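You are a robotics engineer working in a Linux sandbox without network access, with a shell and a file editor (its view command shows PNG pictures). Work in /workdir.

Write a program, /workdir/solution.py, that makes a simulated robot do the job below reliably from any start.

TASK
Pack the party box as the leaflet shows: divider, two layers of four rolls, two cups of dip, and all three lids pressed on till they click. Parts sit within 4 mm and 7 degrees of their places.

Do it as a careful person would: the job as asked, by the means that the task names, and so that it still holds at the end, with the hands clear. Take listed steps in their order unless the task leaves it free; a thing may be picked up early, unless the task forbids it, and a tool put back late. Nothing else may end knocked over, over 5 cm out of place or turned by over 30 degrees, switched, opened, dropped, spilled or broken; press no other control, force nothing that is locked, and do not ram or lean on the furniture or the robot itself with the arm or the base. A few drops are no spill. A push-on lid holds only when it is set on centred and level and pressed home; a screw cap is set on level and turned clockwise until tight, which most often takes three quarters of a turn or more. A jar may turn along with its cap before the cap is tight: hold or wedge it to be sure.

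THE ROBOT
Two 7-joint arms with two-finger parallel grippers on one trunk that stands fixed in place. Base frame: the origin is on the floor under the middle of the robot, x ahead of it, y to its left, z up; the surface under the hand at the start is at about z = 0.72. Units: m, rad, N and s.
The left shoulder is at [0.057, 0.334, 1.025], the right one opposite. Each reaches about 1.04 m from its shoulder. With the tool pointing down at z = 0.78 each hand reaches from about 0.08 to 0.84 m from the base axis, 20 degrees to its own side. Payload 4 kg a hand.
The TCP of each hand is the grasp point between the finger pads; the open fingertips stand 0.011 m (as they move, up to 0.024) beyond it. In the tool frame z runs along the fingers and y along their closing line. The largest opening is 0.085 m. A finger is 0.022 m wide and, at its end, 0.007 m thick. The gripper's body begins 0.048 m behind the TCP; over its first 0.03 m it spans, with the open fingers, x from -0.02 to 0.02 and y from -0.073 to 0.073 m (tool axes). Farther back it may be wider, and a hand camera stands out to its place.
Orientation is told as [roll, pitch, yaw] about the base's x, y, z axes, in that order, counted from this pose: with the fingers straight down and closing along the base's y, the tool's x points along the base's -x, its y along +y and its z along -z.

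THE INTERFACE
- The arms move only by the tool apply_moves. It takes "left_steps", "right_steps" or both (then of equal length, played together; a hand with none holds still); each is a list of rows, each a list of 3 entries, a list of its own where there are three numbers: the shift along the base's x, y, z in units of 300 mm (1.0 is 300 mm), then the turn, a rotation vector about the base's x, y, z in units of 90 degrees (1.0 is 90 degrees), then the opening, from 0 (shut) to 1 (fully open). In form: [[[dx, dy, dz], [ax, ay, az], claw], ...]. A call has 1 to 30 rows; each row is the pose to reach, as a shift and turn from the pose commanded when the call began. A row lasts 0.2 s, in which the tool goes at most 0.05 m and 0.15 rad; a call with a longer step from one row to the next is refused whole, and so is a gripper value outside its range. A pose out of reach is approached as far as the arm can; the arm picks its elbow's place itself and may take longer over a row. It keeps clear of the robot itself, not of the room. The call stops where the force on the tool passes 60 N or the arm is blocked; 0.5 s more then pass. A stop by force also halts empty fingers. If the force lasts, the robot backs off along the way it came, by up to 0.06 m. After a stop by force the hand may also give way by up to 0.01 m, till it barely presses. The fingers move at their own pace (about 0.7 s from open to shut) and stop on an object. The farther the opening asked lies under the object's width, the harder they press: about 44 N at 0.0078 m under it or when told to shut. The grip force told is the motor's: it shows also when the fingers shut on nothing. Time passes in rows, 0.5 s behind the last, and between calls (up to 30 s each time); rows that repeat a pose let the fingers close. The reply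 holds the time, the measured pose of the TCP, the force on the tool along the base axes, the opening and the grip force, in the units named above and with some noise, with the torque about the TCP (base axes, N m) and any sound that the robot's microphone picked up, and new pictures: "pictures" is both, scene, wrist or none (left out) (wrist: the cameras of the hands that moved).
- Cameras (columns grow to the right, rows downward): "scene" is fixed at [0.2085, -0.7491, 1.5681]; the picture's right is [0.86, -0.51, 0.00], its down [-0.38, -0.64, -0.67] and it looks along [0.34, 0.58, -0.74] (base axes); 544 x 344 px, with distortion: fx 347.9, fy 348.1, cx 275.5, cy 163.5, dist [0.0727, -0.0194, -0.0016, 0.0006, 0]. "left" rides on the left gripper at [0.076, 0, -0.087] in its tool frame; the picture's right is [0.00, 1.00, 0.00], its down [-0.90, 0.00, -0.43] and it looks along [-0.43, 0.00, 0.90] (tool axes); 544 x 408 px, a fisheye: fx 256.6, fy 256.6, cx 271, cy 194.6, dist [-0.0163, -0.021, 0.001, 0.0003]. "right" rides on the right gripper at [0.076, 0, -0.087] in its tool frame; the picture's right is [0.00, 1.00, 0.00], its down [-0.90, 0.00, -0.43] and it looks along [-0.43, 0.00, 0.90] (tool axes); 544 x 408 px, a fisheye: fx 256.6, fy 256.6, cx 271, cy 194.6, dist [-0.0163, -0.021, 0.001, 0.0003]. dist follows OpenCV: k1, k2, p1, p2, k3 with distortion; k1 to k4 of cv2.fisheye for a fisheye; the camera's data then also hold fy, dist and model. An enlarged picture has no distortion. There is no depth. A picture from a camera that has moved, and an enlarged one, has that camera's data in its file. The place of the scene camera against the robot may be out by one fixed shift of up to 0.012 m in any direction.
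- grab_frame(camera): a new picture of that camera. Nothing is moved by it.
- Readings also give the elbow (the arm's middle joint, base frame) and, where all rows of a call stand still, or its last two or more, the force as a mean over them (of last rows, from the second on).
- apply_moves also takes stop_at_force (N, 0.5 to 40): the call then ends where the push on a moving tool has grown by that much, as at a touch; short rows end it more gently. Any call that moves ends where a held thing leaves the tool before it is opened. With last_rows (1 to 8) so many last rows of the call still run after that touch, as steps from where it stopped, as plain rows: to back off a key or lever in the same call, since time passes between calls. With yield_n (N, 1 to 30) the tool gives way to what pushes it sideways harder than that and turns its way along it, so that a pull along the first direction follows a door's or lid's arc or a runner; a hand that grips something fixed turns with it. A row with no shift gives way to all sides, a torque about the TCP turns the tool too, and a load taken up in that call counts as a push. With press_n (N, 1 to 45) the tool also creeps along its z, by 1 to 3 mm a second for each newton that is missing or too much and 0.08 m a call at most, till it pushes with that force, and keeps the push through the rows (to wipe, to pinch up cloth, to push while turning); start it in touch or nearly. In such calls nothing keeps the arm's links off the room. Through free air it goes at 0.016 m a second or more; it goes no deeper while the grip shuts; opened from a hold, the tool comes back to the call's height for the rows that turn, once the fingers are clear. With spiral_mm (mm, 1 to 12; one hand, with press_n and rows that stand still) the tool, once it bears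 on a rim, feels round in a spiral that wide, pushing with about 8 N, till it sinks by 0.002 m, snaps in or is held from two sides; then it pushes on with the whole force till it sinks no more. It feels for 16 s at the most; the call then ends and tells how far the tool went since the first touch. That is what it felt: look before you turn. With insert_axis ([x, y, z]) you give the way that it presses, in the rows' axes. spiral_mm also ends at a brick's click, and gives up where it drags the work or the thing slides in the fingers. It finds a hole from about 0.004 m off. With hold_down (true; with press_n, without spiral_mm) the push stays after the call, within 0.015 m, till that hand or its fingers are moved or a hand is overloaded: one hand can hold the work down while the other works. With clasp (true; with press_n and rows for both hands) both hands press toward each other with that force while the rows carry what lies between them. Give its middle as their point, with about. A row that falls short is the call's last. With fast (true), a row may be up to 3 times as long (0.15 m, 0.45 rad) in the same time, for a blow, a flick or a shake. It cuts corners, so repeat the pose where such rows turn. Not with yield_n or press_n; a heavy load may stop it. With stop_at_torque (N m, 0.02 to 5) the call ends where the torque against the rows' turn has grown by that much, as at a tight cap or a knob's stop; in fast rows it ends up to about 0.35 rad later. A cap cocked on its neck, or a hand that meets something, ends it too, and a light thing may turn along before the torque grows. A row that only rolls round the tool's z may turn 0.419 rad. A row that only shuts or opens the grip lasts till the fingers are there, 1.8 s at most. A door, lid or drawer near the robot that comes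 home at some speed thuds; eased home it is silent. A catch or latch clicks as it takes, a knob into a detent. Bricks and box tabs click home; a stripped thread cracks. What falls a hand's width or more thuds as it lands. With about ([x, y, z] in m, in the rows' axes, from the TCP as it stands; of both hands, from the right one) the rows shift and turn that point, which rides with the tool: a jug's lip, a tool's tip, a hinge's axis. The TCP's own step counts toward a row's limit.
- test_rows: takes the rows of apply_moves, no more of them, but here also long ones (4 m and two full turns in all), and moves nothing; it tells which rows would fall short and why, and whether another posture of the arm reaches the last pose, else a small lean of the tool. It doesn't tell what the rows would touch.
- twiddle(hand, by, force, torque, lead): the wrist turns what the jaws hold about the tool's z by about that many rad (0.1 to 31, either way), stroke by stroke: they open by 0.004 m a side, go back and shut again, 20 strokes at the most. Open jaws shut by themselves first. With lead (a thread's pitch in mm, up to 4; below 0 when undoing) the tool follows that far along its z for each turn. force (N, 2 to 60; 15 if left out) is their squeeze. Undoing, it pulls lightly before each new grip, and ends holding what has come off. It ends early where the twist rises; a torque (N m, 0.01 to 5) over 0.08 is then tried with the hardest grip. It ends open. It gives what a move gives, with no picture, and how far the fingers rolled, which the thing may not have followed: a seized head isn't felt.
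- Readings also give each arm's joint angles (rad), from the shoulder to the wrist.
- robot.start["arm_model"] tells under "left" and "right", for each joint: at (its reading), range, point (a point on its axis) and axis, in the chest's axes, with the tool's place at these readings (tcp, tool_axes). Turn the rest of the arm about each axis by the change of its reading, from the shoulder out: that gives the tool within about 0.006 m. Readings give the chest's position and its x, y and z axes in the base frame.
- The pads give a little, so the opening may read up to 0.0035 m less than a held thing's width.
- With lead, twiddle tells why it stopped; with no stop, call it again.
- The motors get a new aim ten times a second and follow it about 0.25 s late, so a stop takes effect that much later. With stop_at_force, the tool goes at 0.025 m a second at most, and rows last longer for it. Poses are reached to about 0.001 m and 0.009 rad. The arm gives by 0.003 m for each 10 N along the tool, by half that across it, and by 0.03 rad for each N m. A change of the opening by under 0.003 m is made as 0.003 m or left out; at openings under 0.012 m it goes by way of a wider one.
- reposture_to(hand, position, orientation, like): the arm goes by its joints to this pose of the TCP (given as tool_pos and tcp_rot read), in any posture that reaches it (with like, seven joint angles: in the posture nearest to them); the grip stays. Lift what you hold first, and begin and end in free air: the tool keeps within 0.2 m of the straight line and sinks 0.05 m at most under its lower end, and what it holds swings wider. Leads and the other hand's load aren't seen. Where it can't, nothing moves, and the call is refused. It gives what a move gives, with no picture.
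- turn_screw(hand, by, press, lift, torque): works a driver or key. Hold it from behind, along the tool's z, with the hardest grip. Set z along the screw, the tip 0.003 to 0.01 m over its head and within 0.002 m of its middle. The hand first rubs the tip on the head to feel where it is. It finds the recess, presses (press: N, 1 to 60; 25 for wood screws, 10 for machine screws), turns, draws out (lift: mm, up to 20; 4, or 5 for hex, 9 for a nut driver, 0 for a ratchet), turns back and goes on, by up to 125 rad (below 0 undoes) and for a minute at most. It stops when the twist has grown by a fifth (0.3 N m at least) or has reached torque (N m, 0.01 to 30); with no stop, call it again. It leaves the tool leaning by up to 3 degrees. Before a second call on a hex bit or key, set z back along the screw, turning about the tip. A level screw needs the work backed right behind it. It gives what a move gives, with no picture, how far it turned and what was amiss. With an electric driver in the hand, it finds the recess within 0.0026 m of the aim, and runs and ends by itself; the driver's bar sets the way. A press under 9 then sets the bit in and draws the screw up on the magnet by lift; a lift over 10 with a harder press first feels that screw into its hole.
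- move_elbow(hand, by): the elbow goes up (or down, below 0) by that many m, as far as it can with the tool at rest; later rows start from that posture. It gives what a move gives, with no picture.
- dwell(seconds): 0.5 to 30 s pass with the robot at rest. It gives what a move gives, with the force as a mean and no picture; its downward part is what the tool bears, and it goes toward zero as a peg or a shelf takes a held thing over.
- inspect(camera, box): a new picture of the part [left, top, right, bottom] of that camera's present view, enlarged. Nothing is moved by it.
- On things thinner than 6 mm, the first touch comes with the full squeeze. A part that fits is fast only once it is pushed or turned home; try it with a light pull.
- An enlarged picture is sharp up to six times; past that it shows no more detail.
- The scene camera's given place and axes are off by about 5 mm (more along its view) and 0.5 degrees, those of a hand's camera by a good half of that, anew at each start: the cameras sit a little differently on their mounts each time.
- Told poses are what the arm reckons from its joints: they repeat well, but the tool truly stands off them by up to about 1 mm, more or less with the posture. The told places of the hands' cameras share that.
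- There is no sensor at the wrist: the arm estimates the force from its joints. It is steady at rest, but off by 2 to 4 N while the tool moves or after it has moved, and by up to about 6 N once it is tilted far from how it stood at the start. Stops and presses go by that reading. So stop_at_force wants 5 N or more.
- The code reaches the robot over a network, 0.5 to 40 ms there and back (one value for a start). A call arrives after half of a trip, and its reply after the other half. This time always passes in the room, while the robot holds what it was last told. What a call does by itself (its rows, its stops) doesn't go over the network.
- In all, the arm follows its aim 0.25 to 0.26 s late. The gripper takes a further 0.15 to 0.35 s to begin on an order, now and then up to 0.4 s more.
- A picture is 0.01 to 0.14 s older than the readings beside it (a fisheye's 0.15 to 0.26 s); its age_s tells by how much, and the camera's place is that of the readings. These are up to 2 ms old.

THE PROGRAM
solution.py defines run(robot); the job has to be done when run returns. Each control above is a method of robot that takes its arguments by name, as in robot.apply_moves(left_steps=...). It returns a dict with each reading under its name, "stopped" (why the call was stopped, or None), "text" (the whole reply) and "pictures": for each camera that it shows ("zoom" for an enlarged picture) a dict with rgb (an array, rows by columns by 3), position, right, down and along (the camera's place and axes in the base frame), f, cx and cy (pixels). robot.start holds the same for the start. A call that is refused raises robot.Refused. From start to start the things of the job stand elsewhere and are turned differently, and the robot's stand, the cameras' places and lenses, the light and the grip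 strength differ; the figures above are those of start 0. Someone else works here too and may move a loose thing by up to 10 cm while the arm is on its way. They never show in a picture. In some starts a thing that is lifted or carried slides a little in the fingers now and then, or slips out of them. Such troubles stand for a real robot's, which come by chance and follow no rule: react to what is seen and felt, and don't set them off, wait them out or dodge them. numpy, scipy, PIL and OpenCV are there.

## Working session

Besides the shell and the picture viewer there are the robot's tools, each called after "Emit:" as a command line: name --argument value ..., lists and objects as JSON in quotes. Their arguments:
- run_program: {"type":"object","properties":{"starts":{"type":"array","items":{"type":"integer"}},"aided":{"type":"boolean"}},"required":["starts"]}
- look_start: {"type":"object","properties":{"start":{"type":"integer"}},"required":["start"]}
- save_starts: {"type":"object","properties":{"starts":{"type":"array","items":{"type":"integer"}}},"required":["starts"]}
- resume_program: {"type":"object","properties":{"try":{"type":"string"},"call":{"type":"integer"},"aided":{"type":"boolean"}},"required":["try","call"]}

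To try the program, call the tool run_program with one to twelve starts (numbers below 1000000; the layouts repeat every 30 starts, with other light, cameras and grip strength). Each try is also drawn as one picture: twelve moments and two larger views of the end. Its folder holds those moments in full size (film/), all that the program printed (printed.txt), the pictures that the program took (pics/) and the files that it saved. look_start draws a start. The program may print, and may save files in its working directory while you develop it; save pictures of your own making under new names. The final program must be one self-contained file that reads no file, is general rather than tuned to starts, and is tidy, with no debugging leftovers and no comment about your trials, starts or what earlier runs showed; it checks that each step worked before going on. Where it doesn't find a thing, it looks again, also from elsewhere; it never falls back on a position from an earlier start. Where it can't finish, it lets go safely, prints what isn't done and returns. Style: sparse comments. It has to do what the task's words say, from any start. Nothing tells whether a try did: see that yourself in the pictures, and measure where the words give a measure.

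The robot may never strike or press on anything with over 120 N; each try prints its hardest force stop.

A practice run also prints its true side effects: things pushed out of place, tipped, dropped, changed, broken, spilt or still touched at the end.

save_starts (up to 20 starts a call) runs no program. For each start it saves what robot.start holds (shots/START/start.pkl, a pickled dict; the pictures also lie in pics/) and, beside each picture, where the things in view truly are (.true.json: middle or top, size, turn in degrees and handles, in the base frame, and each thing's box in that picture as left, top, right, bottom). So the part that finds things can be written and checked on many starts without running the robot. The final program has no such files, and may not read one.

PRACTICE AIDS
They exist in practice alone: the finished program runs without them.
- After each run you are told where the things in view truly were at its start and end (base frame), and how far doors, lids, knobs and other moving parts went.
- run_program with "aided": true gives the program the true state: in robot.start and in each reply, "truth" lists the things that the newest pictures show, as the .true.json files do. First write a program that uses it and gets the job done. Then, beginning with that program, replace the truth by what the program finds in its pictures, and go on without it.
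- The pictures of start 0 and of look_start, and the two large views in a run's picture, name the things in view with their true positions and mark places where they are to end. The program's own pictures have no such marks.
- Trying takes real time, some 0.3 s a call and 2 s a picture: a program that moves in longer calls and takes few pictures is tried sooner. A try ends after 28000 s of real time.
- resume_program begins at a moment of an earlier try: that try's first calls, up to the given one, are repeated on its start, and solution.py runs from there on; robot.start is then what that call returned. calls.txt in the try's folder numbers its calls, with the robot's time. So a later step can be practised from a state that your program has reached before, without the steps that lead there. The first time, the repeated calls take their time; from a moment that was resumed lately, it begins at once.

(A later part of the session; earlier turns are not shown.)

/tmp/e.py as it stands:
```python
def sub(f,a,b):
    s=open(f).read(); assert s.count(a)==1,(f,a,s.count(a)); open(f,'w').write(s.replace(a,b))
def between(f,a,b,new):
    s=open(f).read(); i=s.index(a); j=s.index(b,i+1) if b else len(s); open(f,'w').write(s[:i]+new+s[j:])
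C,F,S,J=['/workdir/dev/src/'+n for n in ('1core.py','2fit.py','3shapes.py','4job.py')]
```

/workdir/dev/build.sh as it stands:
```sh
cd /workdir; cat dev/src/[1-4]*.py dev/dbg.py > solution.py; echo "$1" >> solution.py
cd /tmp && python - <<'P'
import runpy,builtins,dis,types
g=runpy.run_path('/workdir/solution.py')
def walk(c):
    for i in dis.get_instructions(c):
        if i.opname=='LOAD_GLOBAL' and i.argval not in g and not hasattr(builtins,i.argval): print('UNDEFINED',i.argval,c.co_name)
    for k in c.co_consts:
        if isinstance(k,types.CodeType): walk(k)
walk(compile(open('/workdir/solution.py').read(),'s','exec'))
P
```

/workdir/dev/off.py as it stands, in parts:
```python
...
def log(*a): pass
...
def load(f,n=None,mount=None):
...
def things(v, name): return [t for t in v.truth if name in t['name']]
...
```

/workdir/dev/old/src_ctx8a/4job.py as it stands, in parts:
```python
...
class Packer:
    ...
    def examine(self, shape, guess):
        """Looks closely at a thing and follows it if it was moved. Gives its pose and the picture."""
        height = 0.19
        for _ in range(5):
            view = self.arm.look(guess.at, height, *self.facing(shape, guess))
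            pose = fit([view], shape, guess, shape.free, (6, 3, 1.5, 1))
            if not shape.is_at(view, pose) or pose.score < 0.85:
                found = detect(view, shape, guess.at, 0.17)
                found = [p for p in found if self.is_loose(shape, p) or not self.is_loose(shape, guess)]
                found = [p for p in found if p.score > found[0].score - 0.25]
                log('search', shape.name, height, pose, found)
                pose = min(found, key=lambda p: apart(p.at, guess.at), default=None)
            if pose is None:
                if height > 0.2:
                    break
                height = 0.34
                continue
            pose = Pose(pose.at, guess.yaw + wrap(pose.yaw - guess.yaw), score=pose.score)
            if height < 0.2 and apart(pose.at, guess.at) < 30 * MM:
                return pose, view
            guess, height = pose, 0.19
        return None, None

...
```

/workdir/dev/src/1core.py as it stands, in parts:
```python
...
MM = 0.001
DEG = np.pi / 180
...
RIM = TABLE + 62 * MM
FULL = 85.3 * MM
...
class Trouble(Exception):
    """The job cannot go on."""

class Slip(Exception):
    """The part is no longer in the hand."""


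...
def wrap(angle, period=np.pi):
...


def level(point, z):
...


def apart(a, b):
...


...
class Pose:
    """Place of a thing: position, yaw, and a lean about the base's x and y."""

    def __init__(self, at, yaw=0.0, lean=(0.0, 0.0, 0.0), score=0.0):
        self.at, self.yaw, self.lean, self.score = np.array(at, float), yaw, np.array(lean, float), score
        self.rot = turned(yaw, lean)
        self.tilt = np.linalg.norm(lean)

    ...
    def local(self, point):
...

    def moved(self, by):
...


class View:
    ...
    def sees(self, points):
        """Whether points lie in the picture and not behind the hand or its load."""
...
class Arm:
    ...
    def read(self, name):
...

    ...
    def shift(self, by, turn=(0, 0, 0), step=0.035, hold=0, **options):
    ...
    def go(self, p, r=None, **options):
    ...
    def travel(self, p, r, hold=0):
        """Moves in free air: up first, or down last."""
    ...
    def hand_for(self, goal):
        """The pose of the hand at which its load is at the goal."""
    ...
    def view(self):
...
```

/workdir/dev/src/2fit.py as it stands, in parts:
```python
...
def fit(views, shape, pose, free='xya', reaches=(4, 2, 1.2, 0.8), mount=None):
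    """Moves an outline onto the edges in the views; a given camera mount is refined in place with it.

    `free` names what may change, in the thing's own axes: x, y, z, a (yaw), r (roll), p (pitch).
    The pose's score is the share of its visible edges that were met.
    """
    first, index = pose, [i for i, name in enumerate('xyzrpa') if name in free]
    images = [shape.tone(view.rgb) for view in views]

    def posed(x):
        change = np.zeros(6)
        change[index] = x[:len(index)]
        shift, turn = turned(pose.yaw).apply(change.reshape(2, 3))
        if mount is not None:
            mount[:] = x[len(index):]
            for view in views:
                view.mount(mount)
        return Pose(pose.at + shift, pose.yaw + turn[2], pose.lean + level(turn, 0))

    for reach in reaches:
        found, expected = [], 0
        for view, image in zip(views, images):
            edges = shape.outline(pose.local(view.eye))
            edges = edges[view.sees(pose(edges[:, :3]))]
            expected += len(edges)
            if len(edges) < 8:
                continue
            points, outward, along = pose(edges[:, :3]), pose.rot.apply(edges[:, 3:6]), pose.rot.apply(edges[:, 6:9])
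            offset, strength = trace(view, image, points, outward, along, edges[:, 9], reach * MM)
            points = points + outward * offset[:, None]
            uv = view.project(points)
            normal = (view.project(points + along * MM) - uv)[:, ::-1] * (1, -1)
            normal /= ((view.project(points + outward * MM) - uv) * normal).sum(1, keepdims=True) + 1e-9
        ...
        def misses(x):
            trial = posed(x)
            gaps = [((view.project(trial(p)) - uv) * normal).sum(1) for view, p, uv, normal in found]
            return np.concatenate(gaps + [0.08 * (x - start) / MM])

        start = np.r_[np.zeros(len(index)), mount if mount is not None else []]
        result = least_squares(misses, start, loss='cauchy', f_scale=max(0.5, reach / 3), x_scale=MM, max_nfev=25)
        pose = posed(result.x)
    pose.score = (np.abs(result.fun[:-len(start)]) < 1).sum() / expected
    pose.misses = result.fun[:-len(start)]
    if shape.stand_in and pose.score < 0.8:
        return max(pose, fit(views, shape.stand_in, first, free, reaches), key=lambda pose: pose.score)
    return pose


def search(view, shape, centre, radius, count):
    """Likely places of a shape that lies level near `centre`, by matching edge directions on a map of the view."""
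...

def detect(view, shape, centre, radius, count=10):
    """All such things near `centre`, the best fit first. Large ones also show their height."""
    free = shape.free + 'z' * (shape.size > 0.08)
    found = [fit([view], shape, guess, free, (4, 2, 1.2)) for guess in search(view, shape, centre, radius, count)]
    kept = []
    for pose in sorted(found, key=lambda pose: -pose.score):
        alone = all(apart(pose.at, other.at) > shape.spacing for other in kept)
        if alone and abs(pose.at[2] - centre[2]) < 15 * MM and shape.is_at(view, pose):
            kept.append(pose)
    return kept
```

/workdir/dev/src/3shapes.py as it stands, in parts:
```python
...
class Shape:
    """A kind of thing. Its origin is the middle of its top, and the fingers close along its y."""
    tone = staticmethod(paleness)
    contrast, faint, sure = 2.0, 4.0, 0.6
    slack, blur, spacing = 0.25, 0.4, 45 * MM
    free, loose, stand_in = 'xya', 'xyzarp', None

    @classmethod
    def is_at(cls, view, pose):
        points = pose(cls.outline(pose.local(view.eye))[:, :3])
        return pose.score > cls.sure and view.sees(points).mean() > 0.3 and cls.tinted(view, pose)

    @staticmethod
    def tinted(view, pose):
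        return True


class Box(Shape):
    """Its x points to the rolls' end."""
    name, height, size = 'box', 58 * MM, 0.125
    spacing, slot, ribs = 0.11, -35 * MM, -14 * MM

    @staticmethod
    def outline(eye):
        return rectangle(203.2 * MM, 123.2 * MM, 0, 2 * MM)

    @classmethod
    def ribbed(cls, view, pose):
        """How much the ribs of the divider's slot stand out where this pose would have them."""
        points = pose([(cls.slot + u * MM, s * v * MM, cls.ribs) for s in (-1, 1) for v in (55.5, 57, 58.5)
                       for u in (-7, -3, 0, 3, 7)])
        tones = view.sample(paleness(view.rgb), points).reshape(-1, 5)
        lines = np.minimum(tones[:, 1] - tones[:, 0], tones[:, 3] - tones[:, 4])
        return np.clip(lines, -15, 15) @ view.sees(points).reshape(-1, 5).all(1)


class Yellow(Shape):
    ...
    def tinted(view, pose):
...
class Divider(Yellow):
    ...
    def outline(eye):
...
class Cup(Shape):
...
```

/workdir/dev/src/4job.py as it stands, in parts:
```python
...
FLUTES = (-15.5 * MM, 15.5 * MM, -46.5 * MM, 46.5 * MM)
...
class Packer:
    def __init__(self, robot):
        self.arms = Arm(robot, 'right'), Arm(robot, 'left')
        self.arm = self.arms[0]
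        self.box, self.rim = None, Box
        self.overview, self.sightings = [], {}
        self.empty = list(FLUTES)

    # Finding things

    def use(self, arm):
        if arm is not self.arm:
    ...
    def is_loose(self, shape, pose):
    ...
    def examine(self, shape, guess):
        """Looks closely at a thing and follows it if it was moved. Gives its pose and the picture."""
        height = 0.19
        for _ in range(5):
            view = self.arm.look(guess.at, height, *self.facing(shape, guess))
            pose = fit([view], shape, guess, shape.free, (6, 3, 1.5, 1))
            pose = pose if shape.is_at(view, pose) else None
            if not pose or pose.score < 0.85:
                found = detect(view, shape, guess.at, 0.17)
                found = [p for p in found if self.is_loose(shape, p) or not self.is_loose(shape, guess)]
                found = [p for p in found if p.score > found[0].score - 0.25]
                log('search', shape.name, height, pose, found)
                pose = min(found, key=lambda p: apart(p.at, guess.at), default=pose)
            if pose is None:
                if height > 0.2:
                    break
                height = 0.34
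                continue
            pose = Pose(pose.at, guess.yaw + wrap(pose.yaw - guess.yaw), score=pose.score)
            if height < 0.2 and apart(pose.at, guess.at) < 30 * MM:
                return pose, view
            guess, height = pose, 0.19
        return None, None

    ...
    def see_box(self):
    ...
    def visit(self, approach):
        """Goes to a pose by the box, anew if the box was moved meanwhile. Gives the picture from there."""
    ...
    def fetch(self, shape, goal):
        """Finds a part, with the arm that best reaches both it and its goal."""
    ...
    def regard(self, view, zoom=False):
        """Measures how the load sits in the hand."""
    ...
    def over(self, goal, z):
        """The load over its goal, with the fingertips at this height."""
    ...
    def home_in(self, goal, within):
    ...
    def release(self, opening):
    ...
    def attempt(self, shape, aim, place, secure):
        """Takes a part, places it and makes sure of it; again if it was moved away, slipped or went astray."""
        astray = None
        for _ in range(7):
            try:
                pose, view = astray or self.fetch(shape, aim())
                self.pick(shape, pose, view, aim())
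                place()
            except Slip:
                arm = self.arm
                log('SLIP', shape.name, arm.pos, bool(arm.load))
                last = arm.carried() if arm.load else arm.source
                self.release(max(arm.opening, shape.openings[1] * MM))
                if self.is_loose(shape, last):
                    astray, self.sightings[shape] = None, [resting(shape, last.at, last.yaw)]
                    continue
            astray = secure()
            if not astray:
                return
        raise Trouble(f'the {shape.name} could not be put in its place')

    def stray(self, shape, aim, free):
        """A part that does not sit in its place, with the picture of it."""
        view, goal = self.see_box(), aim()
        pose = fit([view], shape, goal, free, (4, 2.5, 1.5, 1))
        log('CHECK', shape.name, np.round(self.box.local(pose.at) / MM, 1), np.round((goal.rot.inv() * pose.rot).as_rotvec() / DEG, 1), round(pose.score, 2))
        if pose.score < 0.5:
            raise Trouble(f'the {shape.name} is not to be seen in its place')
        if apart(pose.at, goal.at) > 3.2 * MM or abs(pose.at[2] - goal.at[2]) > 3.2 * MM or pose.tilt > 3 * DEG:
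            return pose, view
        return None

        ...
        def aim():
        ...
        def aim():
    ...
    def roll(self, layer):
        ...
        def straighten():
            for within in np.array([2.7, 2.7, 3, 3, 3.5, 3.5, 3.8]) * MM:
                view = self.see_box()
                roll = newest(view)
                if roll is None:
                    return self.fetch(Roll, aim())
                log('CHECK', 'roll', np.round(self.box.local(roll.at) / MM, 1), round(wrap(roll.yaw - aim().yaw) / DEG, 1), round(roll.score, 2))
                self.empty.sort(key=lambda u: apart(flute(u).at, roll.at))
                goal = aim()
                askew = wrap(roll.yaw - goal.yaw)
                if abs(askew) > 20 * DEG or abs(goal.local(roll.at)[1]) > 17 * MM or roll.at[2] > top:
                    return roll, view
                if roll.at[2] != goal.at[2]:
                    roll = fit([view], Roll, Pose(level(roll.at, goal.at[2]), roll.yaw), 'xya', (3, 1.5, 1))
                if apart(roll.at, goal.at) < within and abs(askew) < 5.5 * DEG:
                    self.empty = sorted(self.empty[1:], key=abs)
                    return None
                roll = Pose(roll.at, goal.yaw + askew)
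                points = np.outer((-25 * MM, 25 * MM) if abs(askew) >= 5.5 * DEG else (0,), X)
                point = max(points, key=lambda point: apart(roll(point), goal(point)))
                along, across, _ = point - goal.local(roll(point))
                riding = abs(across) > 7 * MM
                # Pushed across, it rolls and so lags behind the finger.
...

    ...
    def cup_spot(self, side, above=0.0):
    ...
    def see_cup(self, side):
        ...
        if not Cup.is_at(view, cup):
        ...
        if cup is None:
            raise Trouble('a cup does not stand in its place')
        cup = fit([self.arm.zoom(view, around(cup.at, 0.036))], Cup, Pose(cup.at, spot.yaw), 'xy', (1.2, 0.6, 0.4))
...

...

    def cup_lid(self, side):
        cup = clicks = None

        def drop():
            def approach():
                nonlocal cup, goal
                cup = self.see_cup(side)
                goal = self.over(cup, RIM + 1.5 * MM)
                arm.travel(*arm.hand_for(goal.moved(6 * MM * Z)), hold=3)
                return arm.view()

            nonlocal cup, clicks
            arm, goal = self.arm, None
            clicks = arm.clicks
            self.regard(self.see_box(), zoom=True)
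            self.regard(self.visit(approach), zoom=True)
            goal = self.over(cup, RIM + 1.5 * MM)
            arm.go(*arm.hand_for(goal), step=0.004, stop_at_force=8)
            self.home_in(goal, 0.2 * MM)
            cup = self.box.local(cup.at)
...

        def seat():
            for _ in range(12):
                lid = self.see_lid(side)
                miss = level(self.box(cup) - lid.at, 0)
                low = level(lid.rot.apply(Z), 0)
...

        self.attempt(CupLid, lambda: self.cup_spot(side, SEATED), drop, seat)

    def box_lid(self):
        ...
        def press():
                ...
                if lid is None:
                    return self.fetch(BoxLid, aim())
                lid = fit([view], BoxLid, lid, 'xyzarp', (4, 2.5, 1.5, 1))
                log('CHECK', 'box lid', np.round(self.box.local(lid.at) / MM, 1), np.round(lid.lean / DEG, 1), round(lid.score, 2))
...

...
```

View /workdir/pics/m.png

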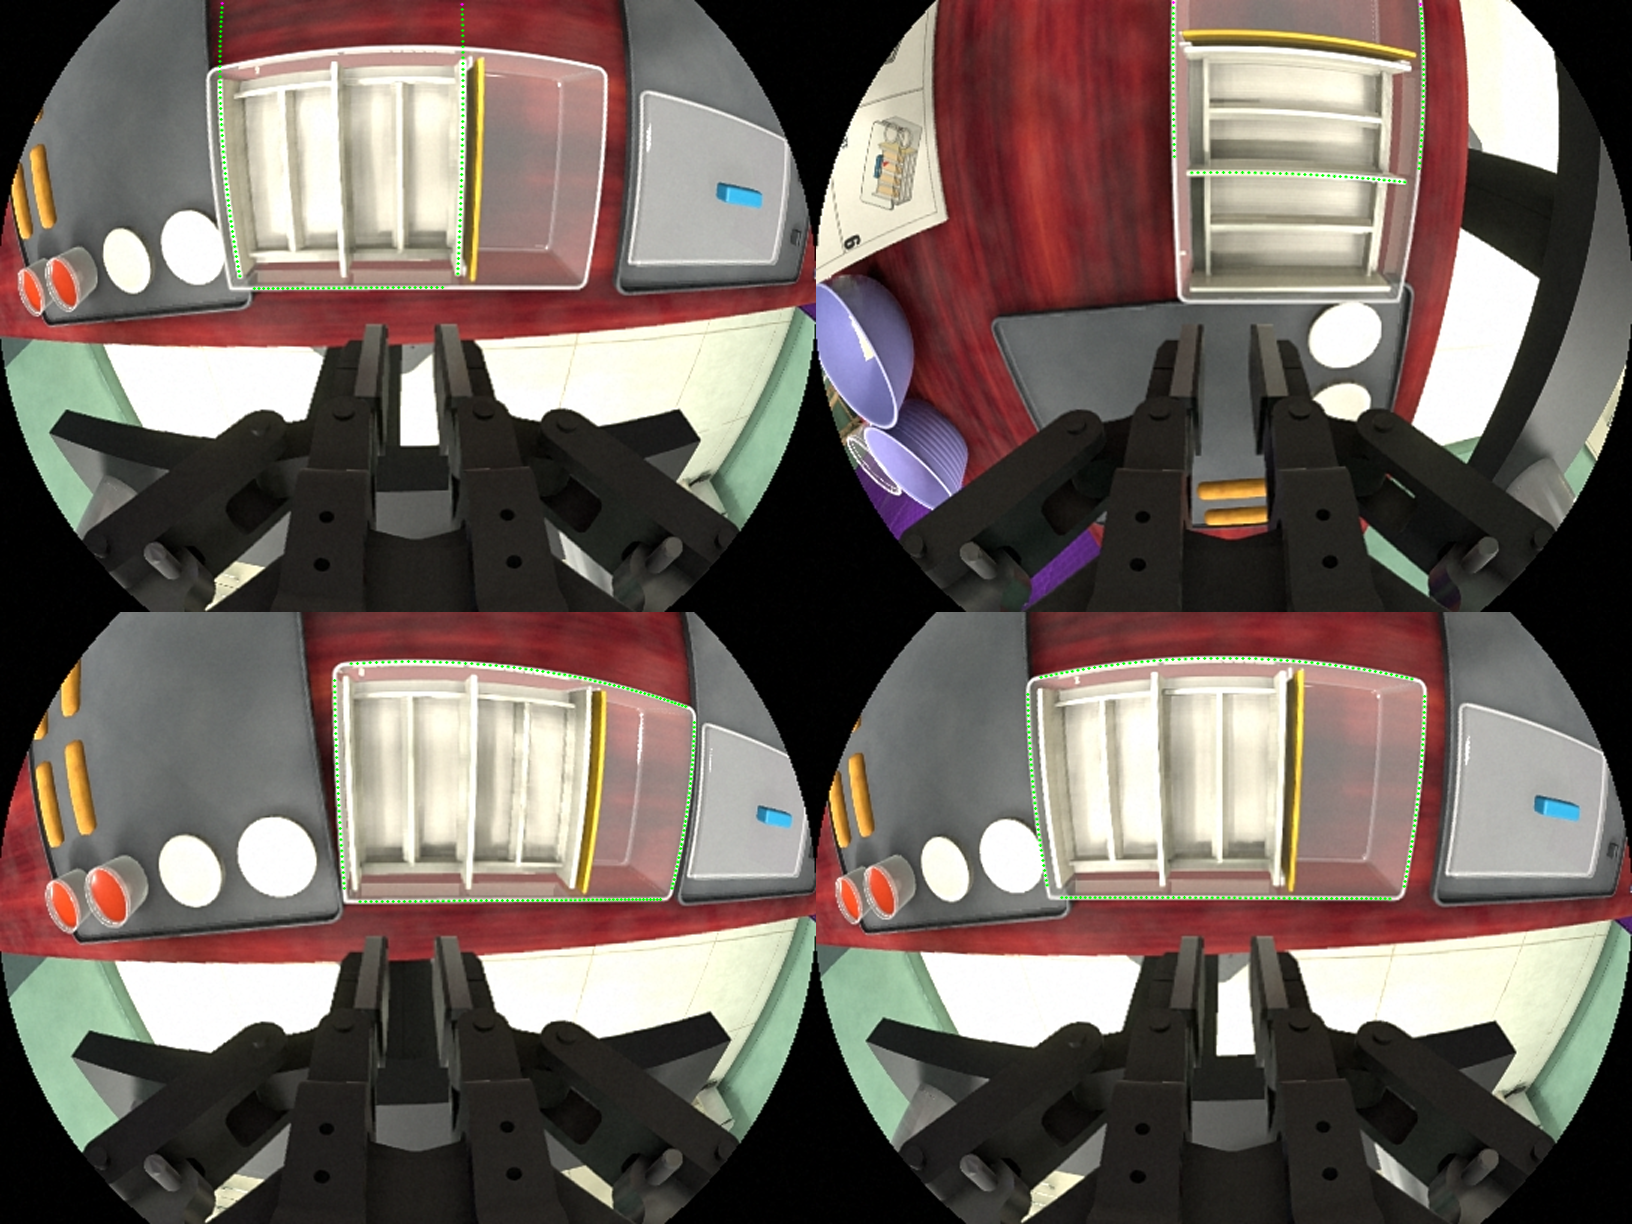

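```bash
cd /workdir; cat > /tmp/a.py <<'E'
exec(open('/workdir/dev/off.py').read())
for n in (55,58):
    v=load(glob.glob(f'/workdir/runs/050_start13/{n:03d}[lr]*.pkl')[0]); g=Pose([.4632,-.1163,.782],87.4*DEG)
    print(fit([v],Box,g,'xya',(6,3,1.5,1)),fit([v],Box,g,'xya',(4,2,1.2)),fit([v],Box,g,'xyaz',(4,2,1.2)),fit([v],Box,g,'xyaz',(6,3,1.5,1)))
    s=search(v,Box,g.at,0.17,10); print(s[:4]); print([fit([v],Box,p,'xyaz',(4,2,1.2)) for p in s[:4]])
    q=fit([v],Box,g,'xya',(6,3,1.5,1)); print(len(q.misses),np.round(q.misses[::3],1))
E
python /tmp/a.py
```

```text
[463.23 -116.33 782.00 a87.36 s0.80] [463.23 -116.33 782.00 a87.36 s0.81] [463.16 -116.35 781.79 a87.39 s0.80] [463.16 -116.35 781.78 a87.39 s0.81]
[[463.20 -117.80 782.00 a87.50 s0.00], [461.70 -135.80 782.00 a87.50 s0.00], [464.70 -90.80 782.00 a87.50 s0.00], [460.20 -185.30 782.00 a87.50 s0.00]]
[[463.16 -116.35 781.79 a87.39 s0.80], [461.86 -138.61 780.87 a87.51 s0.65], [463.96 -90.84 780.83 a87.40 s0.68], [460.08 -183.71 781.39 a87.57 s0.59]]
196 [ 0.1  0.1  0.1  0.1  0.1  0.1  0.1  0.1  0.5  1.2  1.3  1.6  1.4  1.3  0.4  1.4  1.6  1.6  1.6  1.2  0.4  0.4 -0.   0.1  0.1  0.1  0.2  0.3  0.3  0.3  0.2  0.1  0.2  0.2  0.2  0.2  0.2  0.3  0.4
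  0.2  0.1  0.1 -0.   0.1  0.1  0.1  0.   0.   0.1  0.1  0.1  0.1 -0.   0.1  0.2  0.2  0.2  0.2  0.2  0.1 -0.   0.   0.  -0.2 -0.8 -0.1]
[463.02 -116.37 782.00 a87.46 s0.81] [463.02 -116.37 782.00 a87.46 s0.82] [462.98 -116.38 781.85 a87.49 s0.93] [462.98 -116.38 781.85 a87.49 s0.89]
[[463.20 -117.80 782.00 a87.50 s0.00], [461.70 -134.30 782.00 a87.50 s0.00], [464.70 -90.80 782.00 a87.50 s0.00], [458.70 -185.30 782.00 a87.50 s0.00]]
[[462.98 -116.38 781.85 a87.49 s0.93], [461.89 -136.80 781.19 a87.64 s0.64], [463.80 -90.72 781.05 a87.53 s0.70], [459.97 -183.71 781.32 a87.65 s0.59]]
196 [ 0.2  0.2  0.2  0.2  0.2  0.2  0.1  0.1  1.   0.9  1.1  1.2  1.1  1.2  0.1  1.2  1.2  1.2  1.2  1.2  0.1  0.   0.3  0.4  0.3  0.3  0.3  0.2  0.3  0.2  0.1  0.1  0.1  0.2  0.2  0.2  0.2  0.2  0.1
  0.1  0.1  0.1  0.1 -0.2 -0.2 -0.1 -0.1 -0.1 -0.1  0.   0.  -0.1 -0.   0.1  0.2  0.1  0.1  0.1  0.  -0.  -0.1 -0.3 -0.3 -0.5  0.1 -0.5]
```

```bash
cd /workdir; cat > /tmp/ed.py <<'E'
exec(open('/tmp/e.py').read())
sub(F,"    The pose's score is the share of its visible edges that were met.\n","    The pose's score is the share of its visible edges that were met, its support the share of all its edges.\n")
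sub(F,"        found, expected = [], 0\n","        found, expected, total = [], 0, 0\n")
sub(F,'''            edges = shape.edges(view, pose)
''' if 'shape.edges' in open(F).read() else '''            edges = shape.outline(pose.local(view.eye))
''','''            edges = shape.outline(pose.local(view.eye))
            total += len(edges)
''')
between(F,"    pose.score = (np.abs","    if shape.stand_in",'''    pose.misses = result.fun[:-len(start)]
    met = (np.abs(pose.misses) < shape.near).sum()
    pose.score, pose.support = met / expected, met / total
''')
sub(F,"def detect(view, shape, centre, radius, count=10):","def detect(view, shape, centre, radius, count=10, guesses=()):")
sub(F,'''    found = [fit([view], shape, guess, free, (4, 2, 1.2)) for guess in search(view, shape, centre, radius, count)]
''','''    guesses = [*guesses, *search(view, shape, centre, radius, count)]
    found = [fit([view], shape, guess, free, (4, 2, 1.2)) for guess in guesses]
''')
sub(F,"for pose in sorted(found, key=lambda pose: -pose.score):","for pose in sorted(found, key=lambda pose: -pose.support):")
sub(C,'''lean=(0.0, 0.0, 0.0), score=0.0):
        self.at, self.yaw, self.lean, self.score = np.array(at, float), yaw, np.array(lean, float), score
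''','''lean=(0.0, 0.0, 0.0)):
        self.at, self.yaw, self.lean = np.array(at, float), yaw, np.array(lean, float)
        self.score = self.support = 0.0
''')
sub(S,"    slack, blur, spacing = 0.25, 0.4, 45 * MM\n","    slack, blur, near, spacing = 0.25, 0.4, 1.0, 45 * MM\n")
sub(S,"    spacing, slot, ribs = 0.11, -35 * MM, -14 * MM\n","    near, spacing, slot, ribs = 1.6, 0.11, -35 * MM, -14 * MM\n")
sub(S,'''        points = pose(cls.outline(pose.local(view.eye))[:, :3])
        return pose.score > cls.sure and view.sees(points).mean() > 0.3 and cls.tinted(view, pose)
''','''        return pose.score > cls.sure and pose.support > 0.3 * pose.score and cls.tinted(view, pose)
''')
between(J,"            pose = pose if shape.is_at(view, pose) else None","            if pose is None:\n                if height",'''            if not shape.is_at(view, pose) or pose.score < 0.85:
                found = detect(view, shape, guess.at, 0.17, guesses=[pose])
                found = [p for p in found if self.is_loose(shape, p) or not self.is_loose(shape, guess)]
                found = [p for p in found if p.support > found[0].support - 0.25]
                log('search', shape.name, height, pose, found)
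                pose = min(found, key=lambda p: apart(p.at, guess.at), default=None)
''')
sub(J,"pose = Pose(pose.at, guess.yaw + wrap(pose.yaw - guess.yaw), score=pose.score)","pose = Pose(pose.at, guess.yaw + wrap(pose.yaw - guess.yaw))")
E
python /tmp/ed.py; grep -n "score" dev/src/4job.py | cut -c1-170; cat > /tmp/a.py <<'E'
exec(open('/workdir/dev/off.py').read())
Box.spacing=0.012; Box.sure=0.4
T=[];Fa=[]
for d in sorted(glob.glob('/workdir/runs/050_*')):
    for f in sorted(glob.glob(d+'/*examine.pkl'))[::3]:
        v=load(f); b=things(v,'party box')
        if not b or apart(v.eye,b[0]['centre'])>0.08: continue
        c=level(b[0]['centre'],RIM)
        ds=detect(v,Box,c+(0.03,0.03,0),0.17)
        t=[p for p in ds if apart(p.at,c)<0.005]; fa=[p for p in ds if apart(p.at,c)>=0.005]
        ts=t[0].support if t else 0; fs=fa[0].support if fa else 0
        T.append(ts); Fa.append(fs)
        if ts-fs<0.2: print(d[-7:],v.name,v.load and len(v.load[1]) and np.round(v.load[1][0][1]*1e3),'true',round(ts,2),t and round(t[0].score,2),'false',round(fs,2),fa and round(fa[0].score,2),fa and np.round((fa[0].at-c)*1e3))
print(len(T),np.percentile(T,[0,10,50]),np.percentile(Fa,[50,90,100]))
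E
python /tmp/a.py
```

```text
58:            kept.sort(key=lambda pose: -pose.score)
59:            kept[:] = [pose for pose in kept if pose.score > kept[0].score - 0.25]
75:            if not shape.is_at(view, pose) or pose.score < 0.85:
125:                scores = [fit([view], Box, box, 'z', (1,)).score for view in views]
126:                log('mount', arm.side, np.round(arm.mount[:3] / MM, 1), np.round(arm.mount[3:] / DEG, 2), box, np.round(scores, 2))
127:                if min(scores) > 0.6:
147:        log('  box', np.round(self.box.local(box.at)[:2] / MM, 2), round((box.yaw - self.box.yaw) / DEG, 2), round(box.score, 2)) if box.score < 0.7 or apart(box.at, 
148:        if box.score < 0.45 or apart(box.at, self.box.at) > 2.5 * MM:
181:                return strain + 0.005 * (arm is not self.arm) + 0.01 * apart(pose.at, goal.at) - 0.1 * pose.score
243:                   key=lambda p: p.score)
244:        if pose.score < 0.75:
248:            pose = max([pose] + poses, key=lambda p: p.score - 10 * np.linalg.norm(p.at - expected.at))
249:        if pose.score < 0.45:
255:        log('held', shape.name, np.round(expected.local(pose.at) / MM, 1), np.round((expected.rot.inv() * pose.rot).as_rotvec() / DEG, 1), round(pose.score, 2)) if po
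357:        log('CHECK', shape.name, np.round(self.box.local(pose.at) / MM, 1), np.round((goal.rot.inv() * pose.rot).as_rotvec() / DEG, 1), round(pose.score, 2))
358:        if pose.score < 0.5:
465:            return max(rolls, key=lambda roll: roll.score, default=None)
473:                log('CHECK', 'roll', np.round(self.box.local(roll.at) / MM, 1), round(wrap(roll.yaw - aim().yaw) / DEG, 1), round(roll.score, 2))
510:        log('cup', np.round(self.box.local(cup.at)[:2] / MM, 2), round(cup.score, 2))
516:                    key=lambda lid: lid.score - 10 * abs(lid.at[2] - spot.at[2]))
521:        lid = max(lids, key=lambda lid: lid.score and np.exp(-(lid.misses / 0.4) ** 2).mean())
522:        log('lid', np.round(self.box.local(lid.at) / MM + (0, 0, 22), 1), np.round(self.box.rot.inv().apply(lid.rot.apply(Z))[:2] / DEG, 1), round(lid.score, 2))
523:        if lid.score < 0.4:
617:                log('CHECK', 'box lid', np.round(self.box.local(lid.at) / MM, 1), np.round(lid.lean / DEG, 1), round(lid.score, 2))
start10 039r_examine [57. 64.  0.] true 0.51 1.0 false 0.39 0.86 [124.  -4.   2.]
start10 062r_examine [57. 64.  0.] true 0.51 1.0 false 0.4 0.78 [  1. -17.  -3.]
start10 130r_examine [28.  7.  0.] true 0.74 1.0 false 0.76 0.94 [  1. -20.  -0.]
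start11 113r_examine [28.  7.  0.] true 0.71 1.0 false 0.73 0.92 [  2. -23.  -0.]
start13 042r_examine None true 0.99 0.99 false 0.8 0.8 [ -2. -18.  -0.]
start13 053r_examine [57. 64.  0.] true 0.5 1.0 false 0.45 0.89 [ -2. -18.   1.]
start13 124r_examine None true 0 [] false 0.79 0.79 [-1. -7. -0.]
start15 041r_examine None true 1.0 1.0 false 0.8 0.8 [-0. 25. -0.]
start15 115r_examine [28.  7.  0.] true 0.72 1.0 false 0.73 0.92 [  1. -22.   0.]
start19 122r_examine None true 0 [] false 0.81 0.81 [-1. -7.  0.]
_start9 117r_examine None true 0 [] false 0.81 0.81 [ 0. -7.  0.]
37 [0.         0.5039604  0.98514851] [0.71782178 0.7960396  0.80693069]
```

```bash
cd /workdir; cat > /tmp/ed.py <<'E'
exec(open('/tmp/e.py').read())
sub(F,"    The pose's score is the share of its visible edges that were met, its support the share of all its edges.\n","    The pose tells what share of the edges is shown, and as its score what share of those was met.\n")
between(F,"    met = (np.abs","    if shape.stand_in",'''    pose.score, pose.shown = (np.abs(pose.misses) < shape.near).sum() / expected, expected / total
''')
sub(F,"-pose.support):","-pose.merit):")
sub(C,"        self.score = self.support = 0.0\n","        self.score = self.shown = 0.0\n")
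sub(C,'''    @classmethod
    def of(cls, at, rot):''','''    merit = property(lambda self: self.score ** 2 * self.shown)

    @classmethod
    def of(cls, at, rot):''')
sub(S,"pose.support > 0.3 * pose.score","pose.shown > 0.3")
sub(J,"p.support > found[0].support - 0.25","p.merit > 0.5 * found[0].merit")
E
python /tmp/ed.py; sed -n 66,92p dev/src/4job.py; bash dev/build.sh ""
```

```text
            return handy(pose.yaw), CAMERA[0]
        return handy(pose.yaw + np.pi / 2) if shape in (Box, BoxLid) else np.pi, 0.03

    def examine(self, shape, guess):
        """Looks closely at a thing and follows it if it was moved. Gives its pose and the picture."""
        height = 0.19
        for _ in range(5):
            view = self.arm.look(guess.at, height, *self.facing(shape, guess))
            pose = fit([view], shape, guess, shape.free, (6, 3, 1.5, 1))
            if not shape.is_at(view, pose) or pose.score < 0.85:
                found = detect(view, shape, guess.at, 0.17, guesses=[pose])
                found = [p for p in found if self.is_loose(shape, p) or not self.is_loose(shape, guess)]
                found = [p for p in found if p.merit > 0.5 * found[0].merit]
                log('search', shape.name, height, pose, found)
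                pose = min(found, key=lambda p: apart(p.at, guess.at), default=None)
            if pose is None:
                if height > 0.2:
                    break
                height = 0.34
                continue
            pose = Pose(pose.at, guess.yaw + wrap(pose.yaw - guess.yaw))
            if height < 0.2 and apart(pose.at, guess.at) < 30 * MM:
                return pose, view
            guess, height = pose, 0.19
        return None, None

    def find(self, shape, choose=lambda sightings: sightings[0]):
```

```bash
cd /workdir; cat > /tmp/ed.py <<'E'
exec(open('/tmp/e.py').read())
sub(C,'''class Slip(Exception):''','''class Missing(Trouble):
    """A part is not to be seen in the box."""


class Slip(Exception):''')
sub(J,'''            astray = secure()
            if not astray:
                return
''','''            try:
                astray = secure()
            except Missing:
                log('MISSING', shape.name)
                astray = self.fetch(shape, aim())
            if not astray:
                return
''')
sub(J,"raise Trouble(f'the {shape.name} is not to be seen in its place')","raise Missing(f'the {shape.name} is not in its place')")
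sub(J,"raise Trouble('a cup does not stand in its place')","raise Missing('a cup does not stand in its place')")
sub(J,'''        if lid.score < 0.4:
            raise Trouble('a lid does not lie on its cup')''','''        if lid.score < 0.4 or Cup.tinted(close, spot):
            raise Missing('a lid does not lie on its cup')''')
sub(J,'''                    return self.fetch(Roll, aim())
''','''                    raise Missing('a roll is not in its flute')
''')
sub(J,'''                    return self.fetch(BoxLid, aim())
''','''                    raise Missing('the lid is not on the box')
''')
between(J,"    def cup_lid(self, side):","        def seat():",'''    def cup_lid(self, side):
        cup, clicks = self.box.local(self.cup_spot(side).at), self.clicks()

        def goal():
            return self.over(Pose(self.box(cup), self.cup_spot(side).yaw), RIM + 1.5 * MM)

        def approach():
            cup[:] = self.box.local(self.see_cup(side).at)
            self.arm.travel(*self.arm.hand_for(goal().moved(6 * MM * Z)), hold=3)
            return self.arm.view()

        def drop():
            self.regard(self.see_box(), zoom=True)
            self.regard(self.visit(approach), zoom=True)
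            self.arm.go(*self.arm.hand_for(goal()), step=0.004, stop_at_force=8)
            self.home_in(goal(), 0.2 * MM)
            self.release(60 * MM)

''')
E
python /tmp/ed.py; grep -n "clicks" dev/src/*.py; grep -n "def see_cup" -A12 dev/src/4job.py
```

```text
dev/src/1core.py:175:        self.clicks = 0
dev/src/1core.py:229:        self.clicks += any(word in str(self.reply.get('heard')) for word in ('snap', 'click'))
dev/src/4job.py:322:        """Presses on a lid until it clicks, or as hard as any lid could need."""
dev/src/4job.py:323:        arm, clicks = self.arm, self.arm.clicks
dev/src/4job.py:326:            while arm.clicks == clicks and arm.read('wrist_force')[2] < 51 and arm.pos[2] > lowest:
dev/src/4job.py:329:            log('  push', round((arm.pos[2] - lowest) / MM - 8, 1), arm.read('wrist_force'), arm.clicks > clicks)
dev/src/4job.py:561:        cup, clicks = self.box.local(self.cup_spot(side).at), self.clicks()
dev/src/4job.py:585:                    if self.arm.clicks > clicks:
dev/src/4job.py:611:            clicks = self.arm.clicks
dev/src/4job.py:620:                if self.arm.clicks > clicks:
506:    def see_cup(self, side):
507-        view, spot = self.look_at_cup(side), self.cup_spot(side)
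508-        cup = fit([view], Cup, spot, 'xy', (6, 3, 1.5))
509-        if not Cup.is_at(view, cup):
510-            cup = min(detect(view, Cup, spot.at, 0.035), key=lambda p: apart(p.at, spot.at), default=None)
511-        if cup is None:
512-            raise Missing('a cup does not stand in its place')
513-        cup = fit([self.arm.zoom(view, around(cup.at, 0.036))], Cup, Pose(cup.at, spot.yaw), 'xy', (1.2, 0.6, 0.4))
514-        log('cup', np.round(self.box.local(cup.at)[:2] / MM, 2), round(cup.score, 2))
515-        return cup
516-
517-    def see_lid(self, side):
518-        view, spot = self.look_at_cup(side), self.cup_spot(side, SEATED)
```

```bash
cd /workdir; cat > /tmp/ed.py <<'E'
exec(open('/tmp/e.py').read())
between(J,"    def cup_lid(self, side):","        def seat():",'''    def cup_lid(self, side):
        cup, clicks = self.cup_spot(side), self.clicks
        cup_in_box = self.box.local(cup.at)

        def approach():
            nonlocal cup
            cup = self.see_cup(side)
            self.arm.travel(*self.arm.hand_for(self.over(cup, RIM + 7.5 * MM)), hold=3)
            return self.arm.view()

        def set_on():
            self.regard(self.see_box(), zoom=True)
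            self.regard(self.visit(approach), zoom=True)
            goal = self.over(cup, RIM + 1.5 * MM)
            self.arm.go(*self.arm.hand_for(goal), step=0.004, stop_at_force=8)
            self.home_in(goal, 0.2 * MM)
            cup_in_box[:] = self.box.local(cup.at)
            self.release(60 * MM)

''')
sub(J,"level(self.box(cup) - lid.at, 0)","level(self.box(cup_in_box) - lid.at, 0)")
sub(J,"SEATED), drop, seat)","SEATED), set_on, seat)")
s=open(J).read().replace("self.arm.clicks > clicks","self.clicks > clicks").replace("clicks = self.arm.clicks\n            for","clicks = self.clicks\n            for"); open(J,'w').write(s)
sub(J,'''        self.empty = list(FLUTES)

    # Finding''','''        self.empty = list(FLUTES)

    clicks = property(lambda self: sum(arm.clicks for arm in self.arms))

    # Finding''')
E
python /tmp/ed.py; cat > /tmp/exp.py <<'E'
_pick, _done = Packer.pick, {}
def _drop(arm, tell):
    keep = arm.opening
    for o in (keep + 12 * MM, keep):
        arm.reply = arm.robot.apply_moves(**{arm.side + '_steps': [[[0, 0, 0], [0, 0, 0], min(o / FULL, 1)]]})
    log('HOOK drop', arm.load.name, np.round(arm.pos / MM), arm.reply.get('heard'))
    if tell: raise Slip
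def pick(self, shape, pose, first, goal):
    n = _done[shape] = _done.get(shape, 0) + 1
    arm, rise = self.arm, self.rise
    def hooked():
        if shape is Roll and n in (2, 4, 6, 8, 10):
            rise()
            f = {2: 0.35, 4: 0.55, 6: 0.7, 8: 0.85, 10: 0.95}[n] + np.random.uniform(-0.07, 0.07)
            arm.go(level(arm.pos + f * (goal.at - arm.pos), arm.pos[2]))
            _drop(arm, True)
        elif shape is not Roll and n in (1, 3):
            arm.shift(0.03 * Z); _drop(arm, n == 1)
        rise()
    self.rise = hooked
    try: _pick(self, shape, pose, first, goal)
    finally: del self.rise
Packer.pick = pick
E
bash dev/build.sh "$(cat /tmp/exp.py)"
```

```text
(no output)
```

Emit:
run_program --starts '[16,17,18]' --aided true

```text
start 16: the program ran to its end; ended at 148 s after 76 calls; force stops 0; side effects: none; picture: runs/051_start16/film.png
truly, at the start (base frame, m): party box middle [0.476, -0.184, 0.751], turned -94.0 degrees; divider middle [0.405, -0.587, 0.751], turned -90.0 degrees; fluted liner middle [0.568, -0.395, 0.737], turned -90.0 degrees; fried party roll middle [0.567, 0.225, 0.734], turned 0.0 degrees; fried party roll middle [0.567, 0.17, 0.734], turned 0.0 degrees; fried party roll middle [0.567, 0.115, 0.734], turned 0.0 degrees; fried party roll middle [0.567, 0.06, 0.734], turned 0.0 degrees; fluted liner middle [0.568, -0.545, 0.737], turned -90.0 degrees; fried party roll middle [0.46, 0.225, 0.734], turned 0.0 degrees; fried party roll middle [0.46, 0.17, 0.734], turned 0.0 degrees; fried party roll middle [0.46, 0.115, 0.734], turned 0.0 degrees; fried party roll middle [0.46, 0.06, 0.734], turned 0.0 degrees; dip cup middle [0.368, 0.219, 0.742], turned -90.0 degrees; dip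 cup middle [0.368, 0.146, 0.742], turned -90.0 degrees; cup lid middle [0.368, 0.073, 0.728], turned -90.0 degrees; cup lid middle [0.368, 0.0, 0.728], turned -90.0 degrees
truly, at the end (base frame, m): party box middle [0.476, -0.184, 0.751], turned -94.0 degrees; divider middle [0.409, -0.633, 0.73], turned 90.0 degrees; fluted liner middle [0.568, -0.395, 0.737], turned -90.0 degrees; fried party roll middle [0.567, 0.225, 0.734], turned 0.0 degrees; fried party roll middle [0.567, 0.17, 0.734], turned 0.0 degrees; fried party roll middle [0.567, 0.115, 0.734], turned 0.0 degrees; fried party roll middle [0.567, 0.06, 0.734], turned 0.0 degrees; fluted liner middle [0.568, -0.545, 0.737], turned -90.0 degrees; fried party roll middle [0.46, 0.225, 0.734], turned 0.0 degrees; fried party roll middle [0.46, 0.17, 0.734], turned 0.0 degrees; fried party roll middle [0.46, 0.115, 0.734], turned 0.0 degrees; fried party roll middle [0.46, 0.06, 0.734], turned 0.0 degrees; dip cup middle [0.368, 0.219, 0.742], turned -90.0 degrees; dip cup middle [0.368, 0.146, 0.742], turned -90.0 degrees; cup lid middle [0.368, 0.073, 0.728], turned -90.0 degrees; cup lid middle [0.368, 0.0, 0.728], turned -90.0 degrees
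Stopped: no divider to be found. Not done: divider, liner 1, roll 1 of layer 1, roll 2 of layer 1, roll 3 of layer 1, roll 4 of layer 1, liner 2, roll 1 of layer 2, roll 2 of layer 2, roll 3 of layer 2, roll 4 of layer 2, cup 1, cup 2, cup lid 1, cup lid 2, box lid

start 17: the program ran to its end; ended at 561 s after 431 calls; force stops 0; side effects: none; picture: runs/051_start17/film.png
truly, at the start (base frame, m): party box middle [0.47, -0.144, 0.751], turned -87.0 degrees; divider middle [0.407, -0.536, 0.751], turned -90.0 degrees; fluted liner middle [0.57, -0.344, 0.737], turned -90.0 degrees; fried party roll middle [0.567, 0.275, 0.734], turned 0.0 degrees; fried party roll middle [0.567, 0.22, 0.734], turned 0.0 degrees; fried party roll middle [0.567, 0.165, 0.734], turned 0.0 degrees; fried party roll middle [0.567, 0.11, 0.734], turned 0.0 degrees; fluted liner middle [0.57, -0.494, 0.737], turned -90.0 degrees; fried party roll middle [0.46, 0.275, 0.734], turned 0.0 degrees; fried party roll middle [0.46, 0.22, 0.734], turned 0.0 degrees; fried party roll middle [0.46, 0.165, 0.734], turned 0.0 degrees; fried party roll middle [0.46, 0.11, 0.734], turned 0.0 degrees; dip cup middle [0.368, 0.269, 0.742], turned -90.0 degrees; dip cup middle [0.368, 0.196, 0.742], turned -90.0 degrees; cup lid middle [0.368, 0.123, 0.728], turned -90.0 degrees; cup lid middle [0.368, 0.05, 0.728], turned -90.0 degrees
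truly, at the end (base frame, m): party box middle [0.471, -0.144, 0.751], turned -87.0 degrees; divider middle [0.473, -0.18, 0.751], turned -87.0 degrees; fluted liner middle [0.57, -0.344, 0.737], turned -90.0 degrees; fried party roll middle [0.567, 0.275, 0.734], turned 0.0 degrees; fried party roll middle [0.567, 0.22, 0.734], turned 0.0 degrees; fried party roll middle [0.469, -0.16, 0.736], turned 4.0 degrees; fried party roll middle [0.468, -0.098, 0.736], turned 4.0 degrees; fluted liner middle [0.469, -0.111, 0.737], turned -86.0 degrees; fried party roll middle [0.46, 0.275, 0.734], turned 0.0 degrees; fried party roll middle [0.47, -0.08, 0.746], turned 4.0 degrees; fried party roll middle [0.467, -0.063, 0.736], turned 4.0 degrees; fried party roll middle [0.47, -0.128, 0.736], turned 3.0 degrees; dip cup middle [0.368, 0.269, 0.742], turned -90.0 degrees; dip cup middle [0.368, 0.196, 0.742], turned -90.0 degrees; cup lid middle [0.368, 0.123, 0.728], turned -90.0 degrees; cup lid middle [0.368, 0.05, 0.728], turned -90.0 degrees
Stopped: a roll does not lie in its flute. Not done: roll 4 of layer 1, liner 2, roll 1 of layer 2, roll 2 of layer 2, roll 3 of layer 2, roll 4 of layer 2, cup 1, cup 2, cup lid 1, cup lid 2, box lid

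start 18: the program ran to its end; ended at 403 s after 310 calls; force stops 0; side effects: none; picture: runs/051_start18/film.png
truly, at the start (base frame, m): party box middle [0.485, -0.18, 0.751], turned -90.0 degrees; divider middle [0.395, -0.576, 0.751], turned -93.0 degrees; fluted liner middle [0.568, -0.392, 0.737], turned -93.0 degrees; fried party roll middle [0.567, 0.225, 0.734], turned 0.0 degrees; fried party roll middle [0.567, 0.17, 0.734], turned 0.0 degrees; fried party roll middle [0.567, 0.115, 0.734], turned 0.0 degrees; fried party roll middle [0.567, 0.06, 0.734], turned 0.0 degrees; fluted liner middle [0.56, -0.542, 0.737], turned -93.0 degrees; fried party roll middle [0.46, 0.225, 0.734], turned 0.0 degrees; fried party roll middle [0.46, 0.17, 0.734], turned 0.0 degrees; fried party roll middle [0.46, 0.115, 0.734], turned 0.0 degrees; fried party roll middle [0.46, 0.06, 0.734], turned 0.0 degrees; dip cup middle [0.368, 0.219, 0.742], turned -90.0 degrees; dip cup middle [0.368, 0.146, 0.742], turned -90.0 degrees; cup lid middle [0.368, 0.073, 0.728], turned -90.0 degrees; cup lid middle [0.368, 0.0, 0.728], turned -90.0 degrees
truly, at the end (base frame, m): party box middle [0.485, -0.18, 0.751], turned -90.0 degrees; divider middle [0.485, -0.215, 0.751], turned -90.0 degrees; fluted liner middle [0.485, -0.146, 0.737], turned -90.0 degrees; fried party roll middle [0.567, 0.225, 0.734], turned 0.0 degrees; fried party roll middle [0.567, 0.17, 0.734], turned 0.0 degrees; fried party roll middle [0.567, 0.115, 0.734], turned 0.0 degrees; fried party roll middle [0.485, -0.13, 0.736], turned 0.0 degrees; fluted liner middle [0.56, -0.542, 0.737], turned -93.0 degrees; fried party roll middle [0.46, 0.225, 0.734], turned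 0.0 degrees; fried party roll middle [0.46, 0.17, 0.734], turned 0.0 degrees; fried party roll middle [0.471, -0.018, 0.734], turned -6.0 degrees; fried party roll middle [0.485, -0.161, 0.736], turned 1.0 degrees; dip cup middle [0.368, 0.219, 0.742], turned -90.0 degrees; dip cup middle [0.368, 0.146, 0.742], turned -90.0 degrees; cup lid middle [0.368, 0.073, 0.728], turned -90.0 degrees; cup lid middle [0.368, 0.0, 0.728], turned -90.0 degrees
Stopped: the roll could not be put in its place. Not done: roll 3 of layer 1, roll 4 of layer 1, liner 2, roll 1 of layer 2, roll 2 of layer 2, roll 3 of layer 2, roll 4 of layer 2, cup 1, cup 2, cup lid 1, cup lid 2, box lid
```

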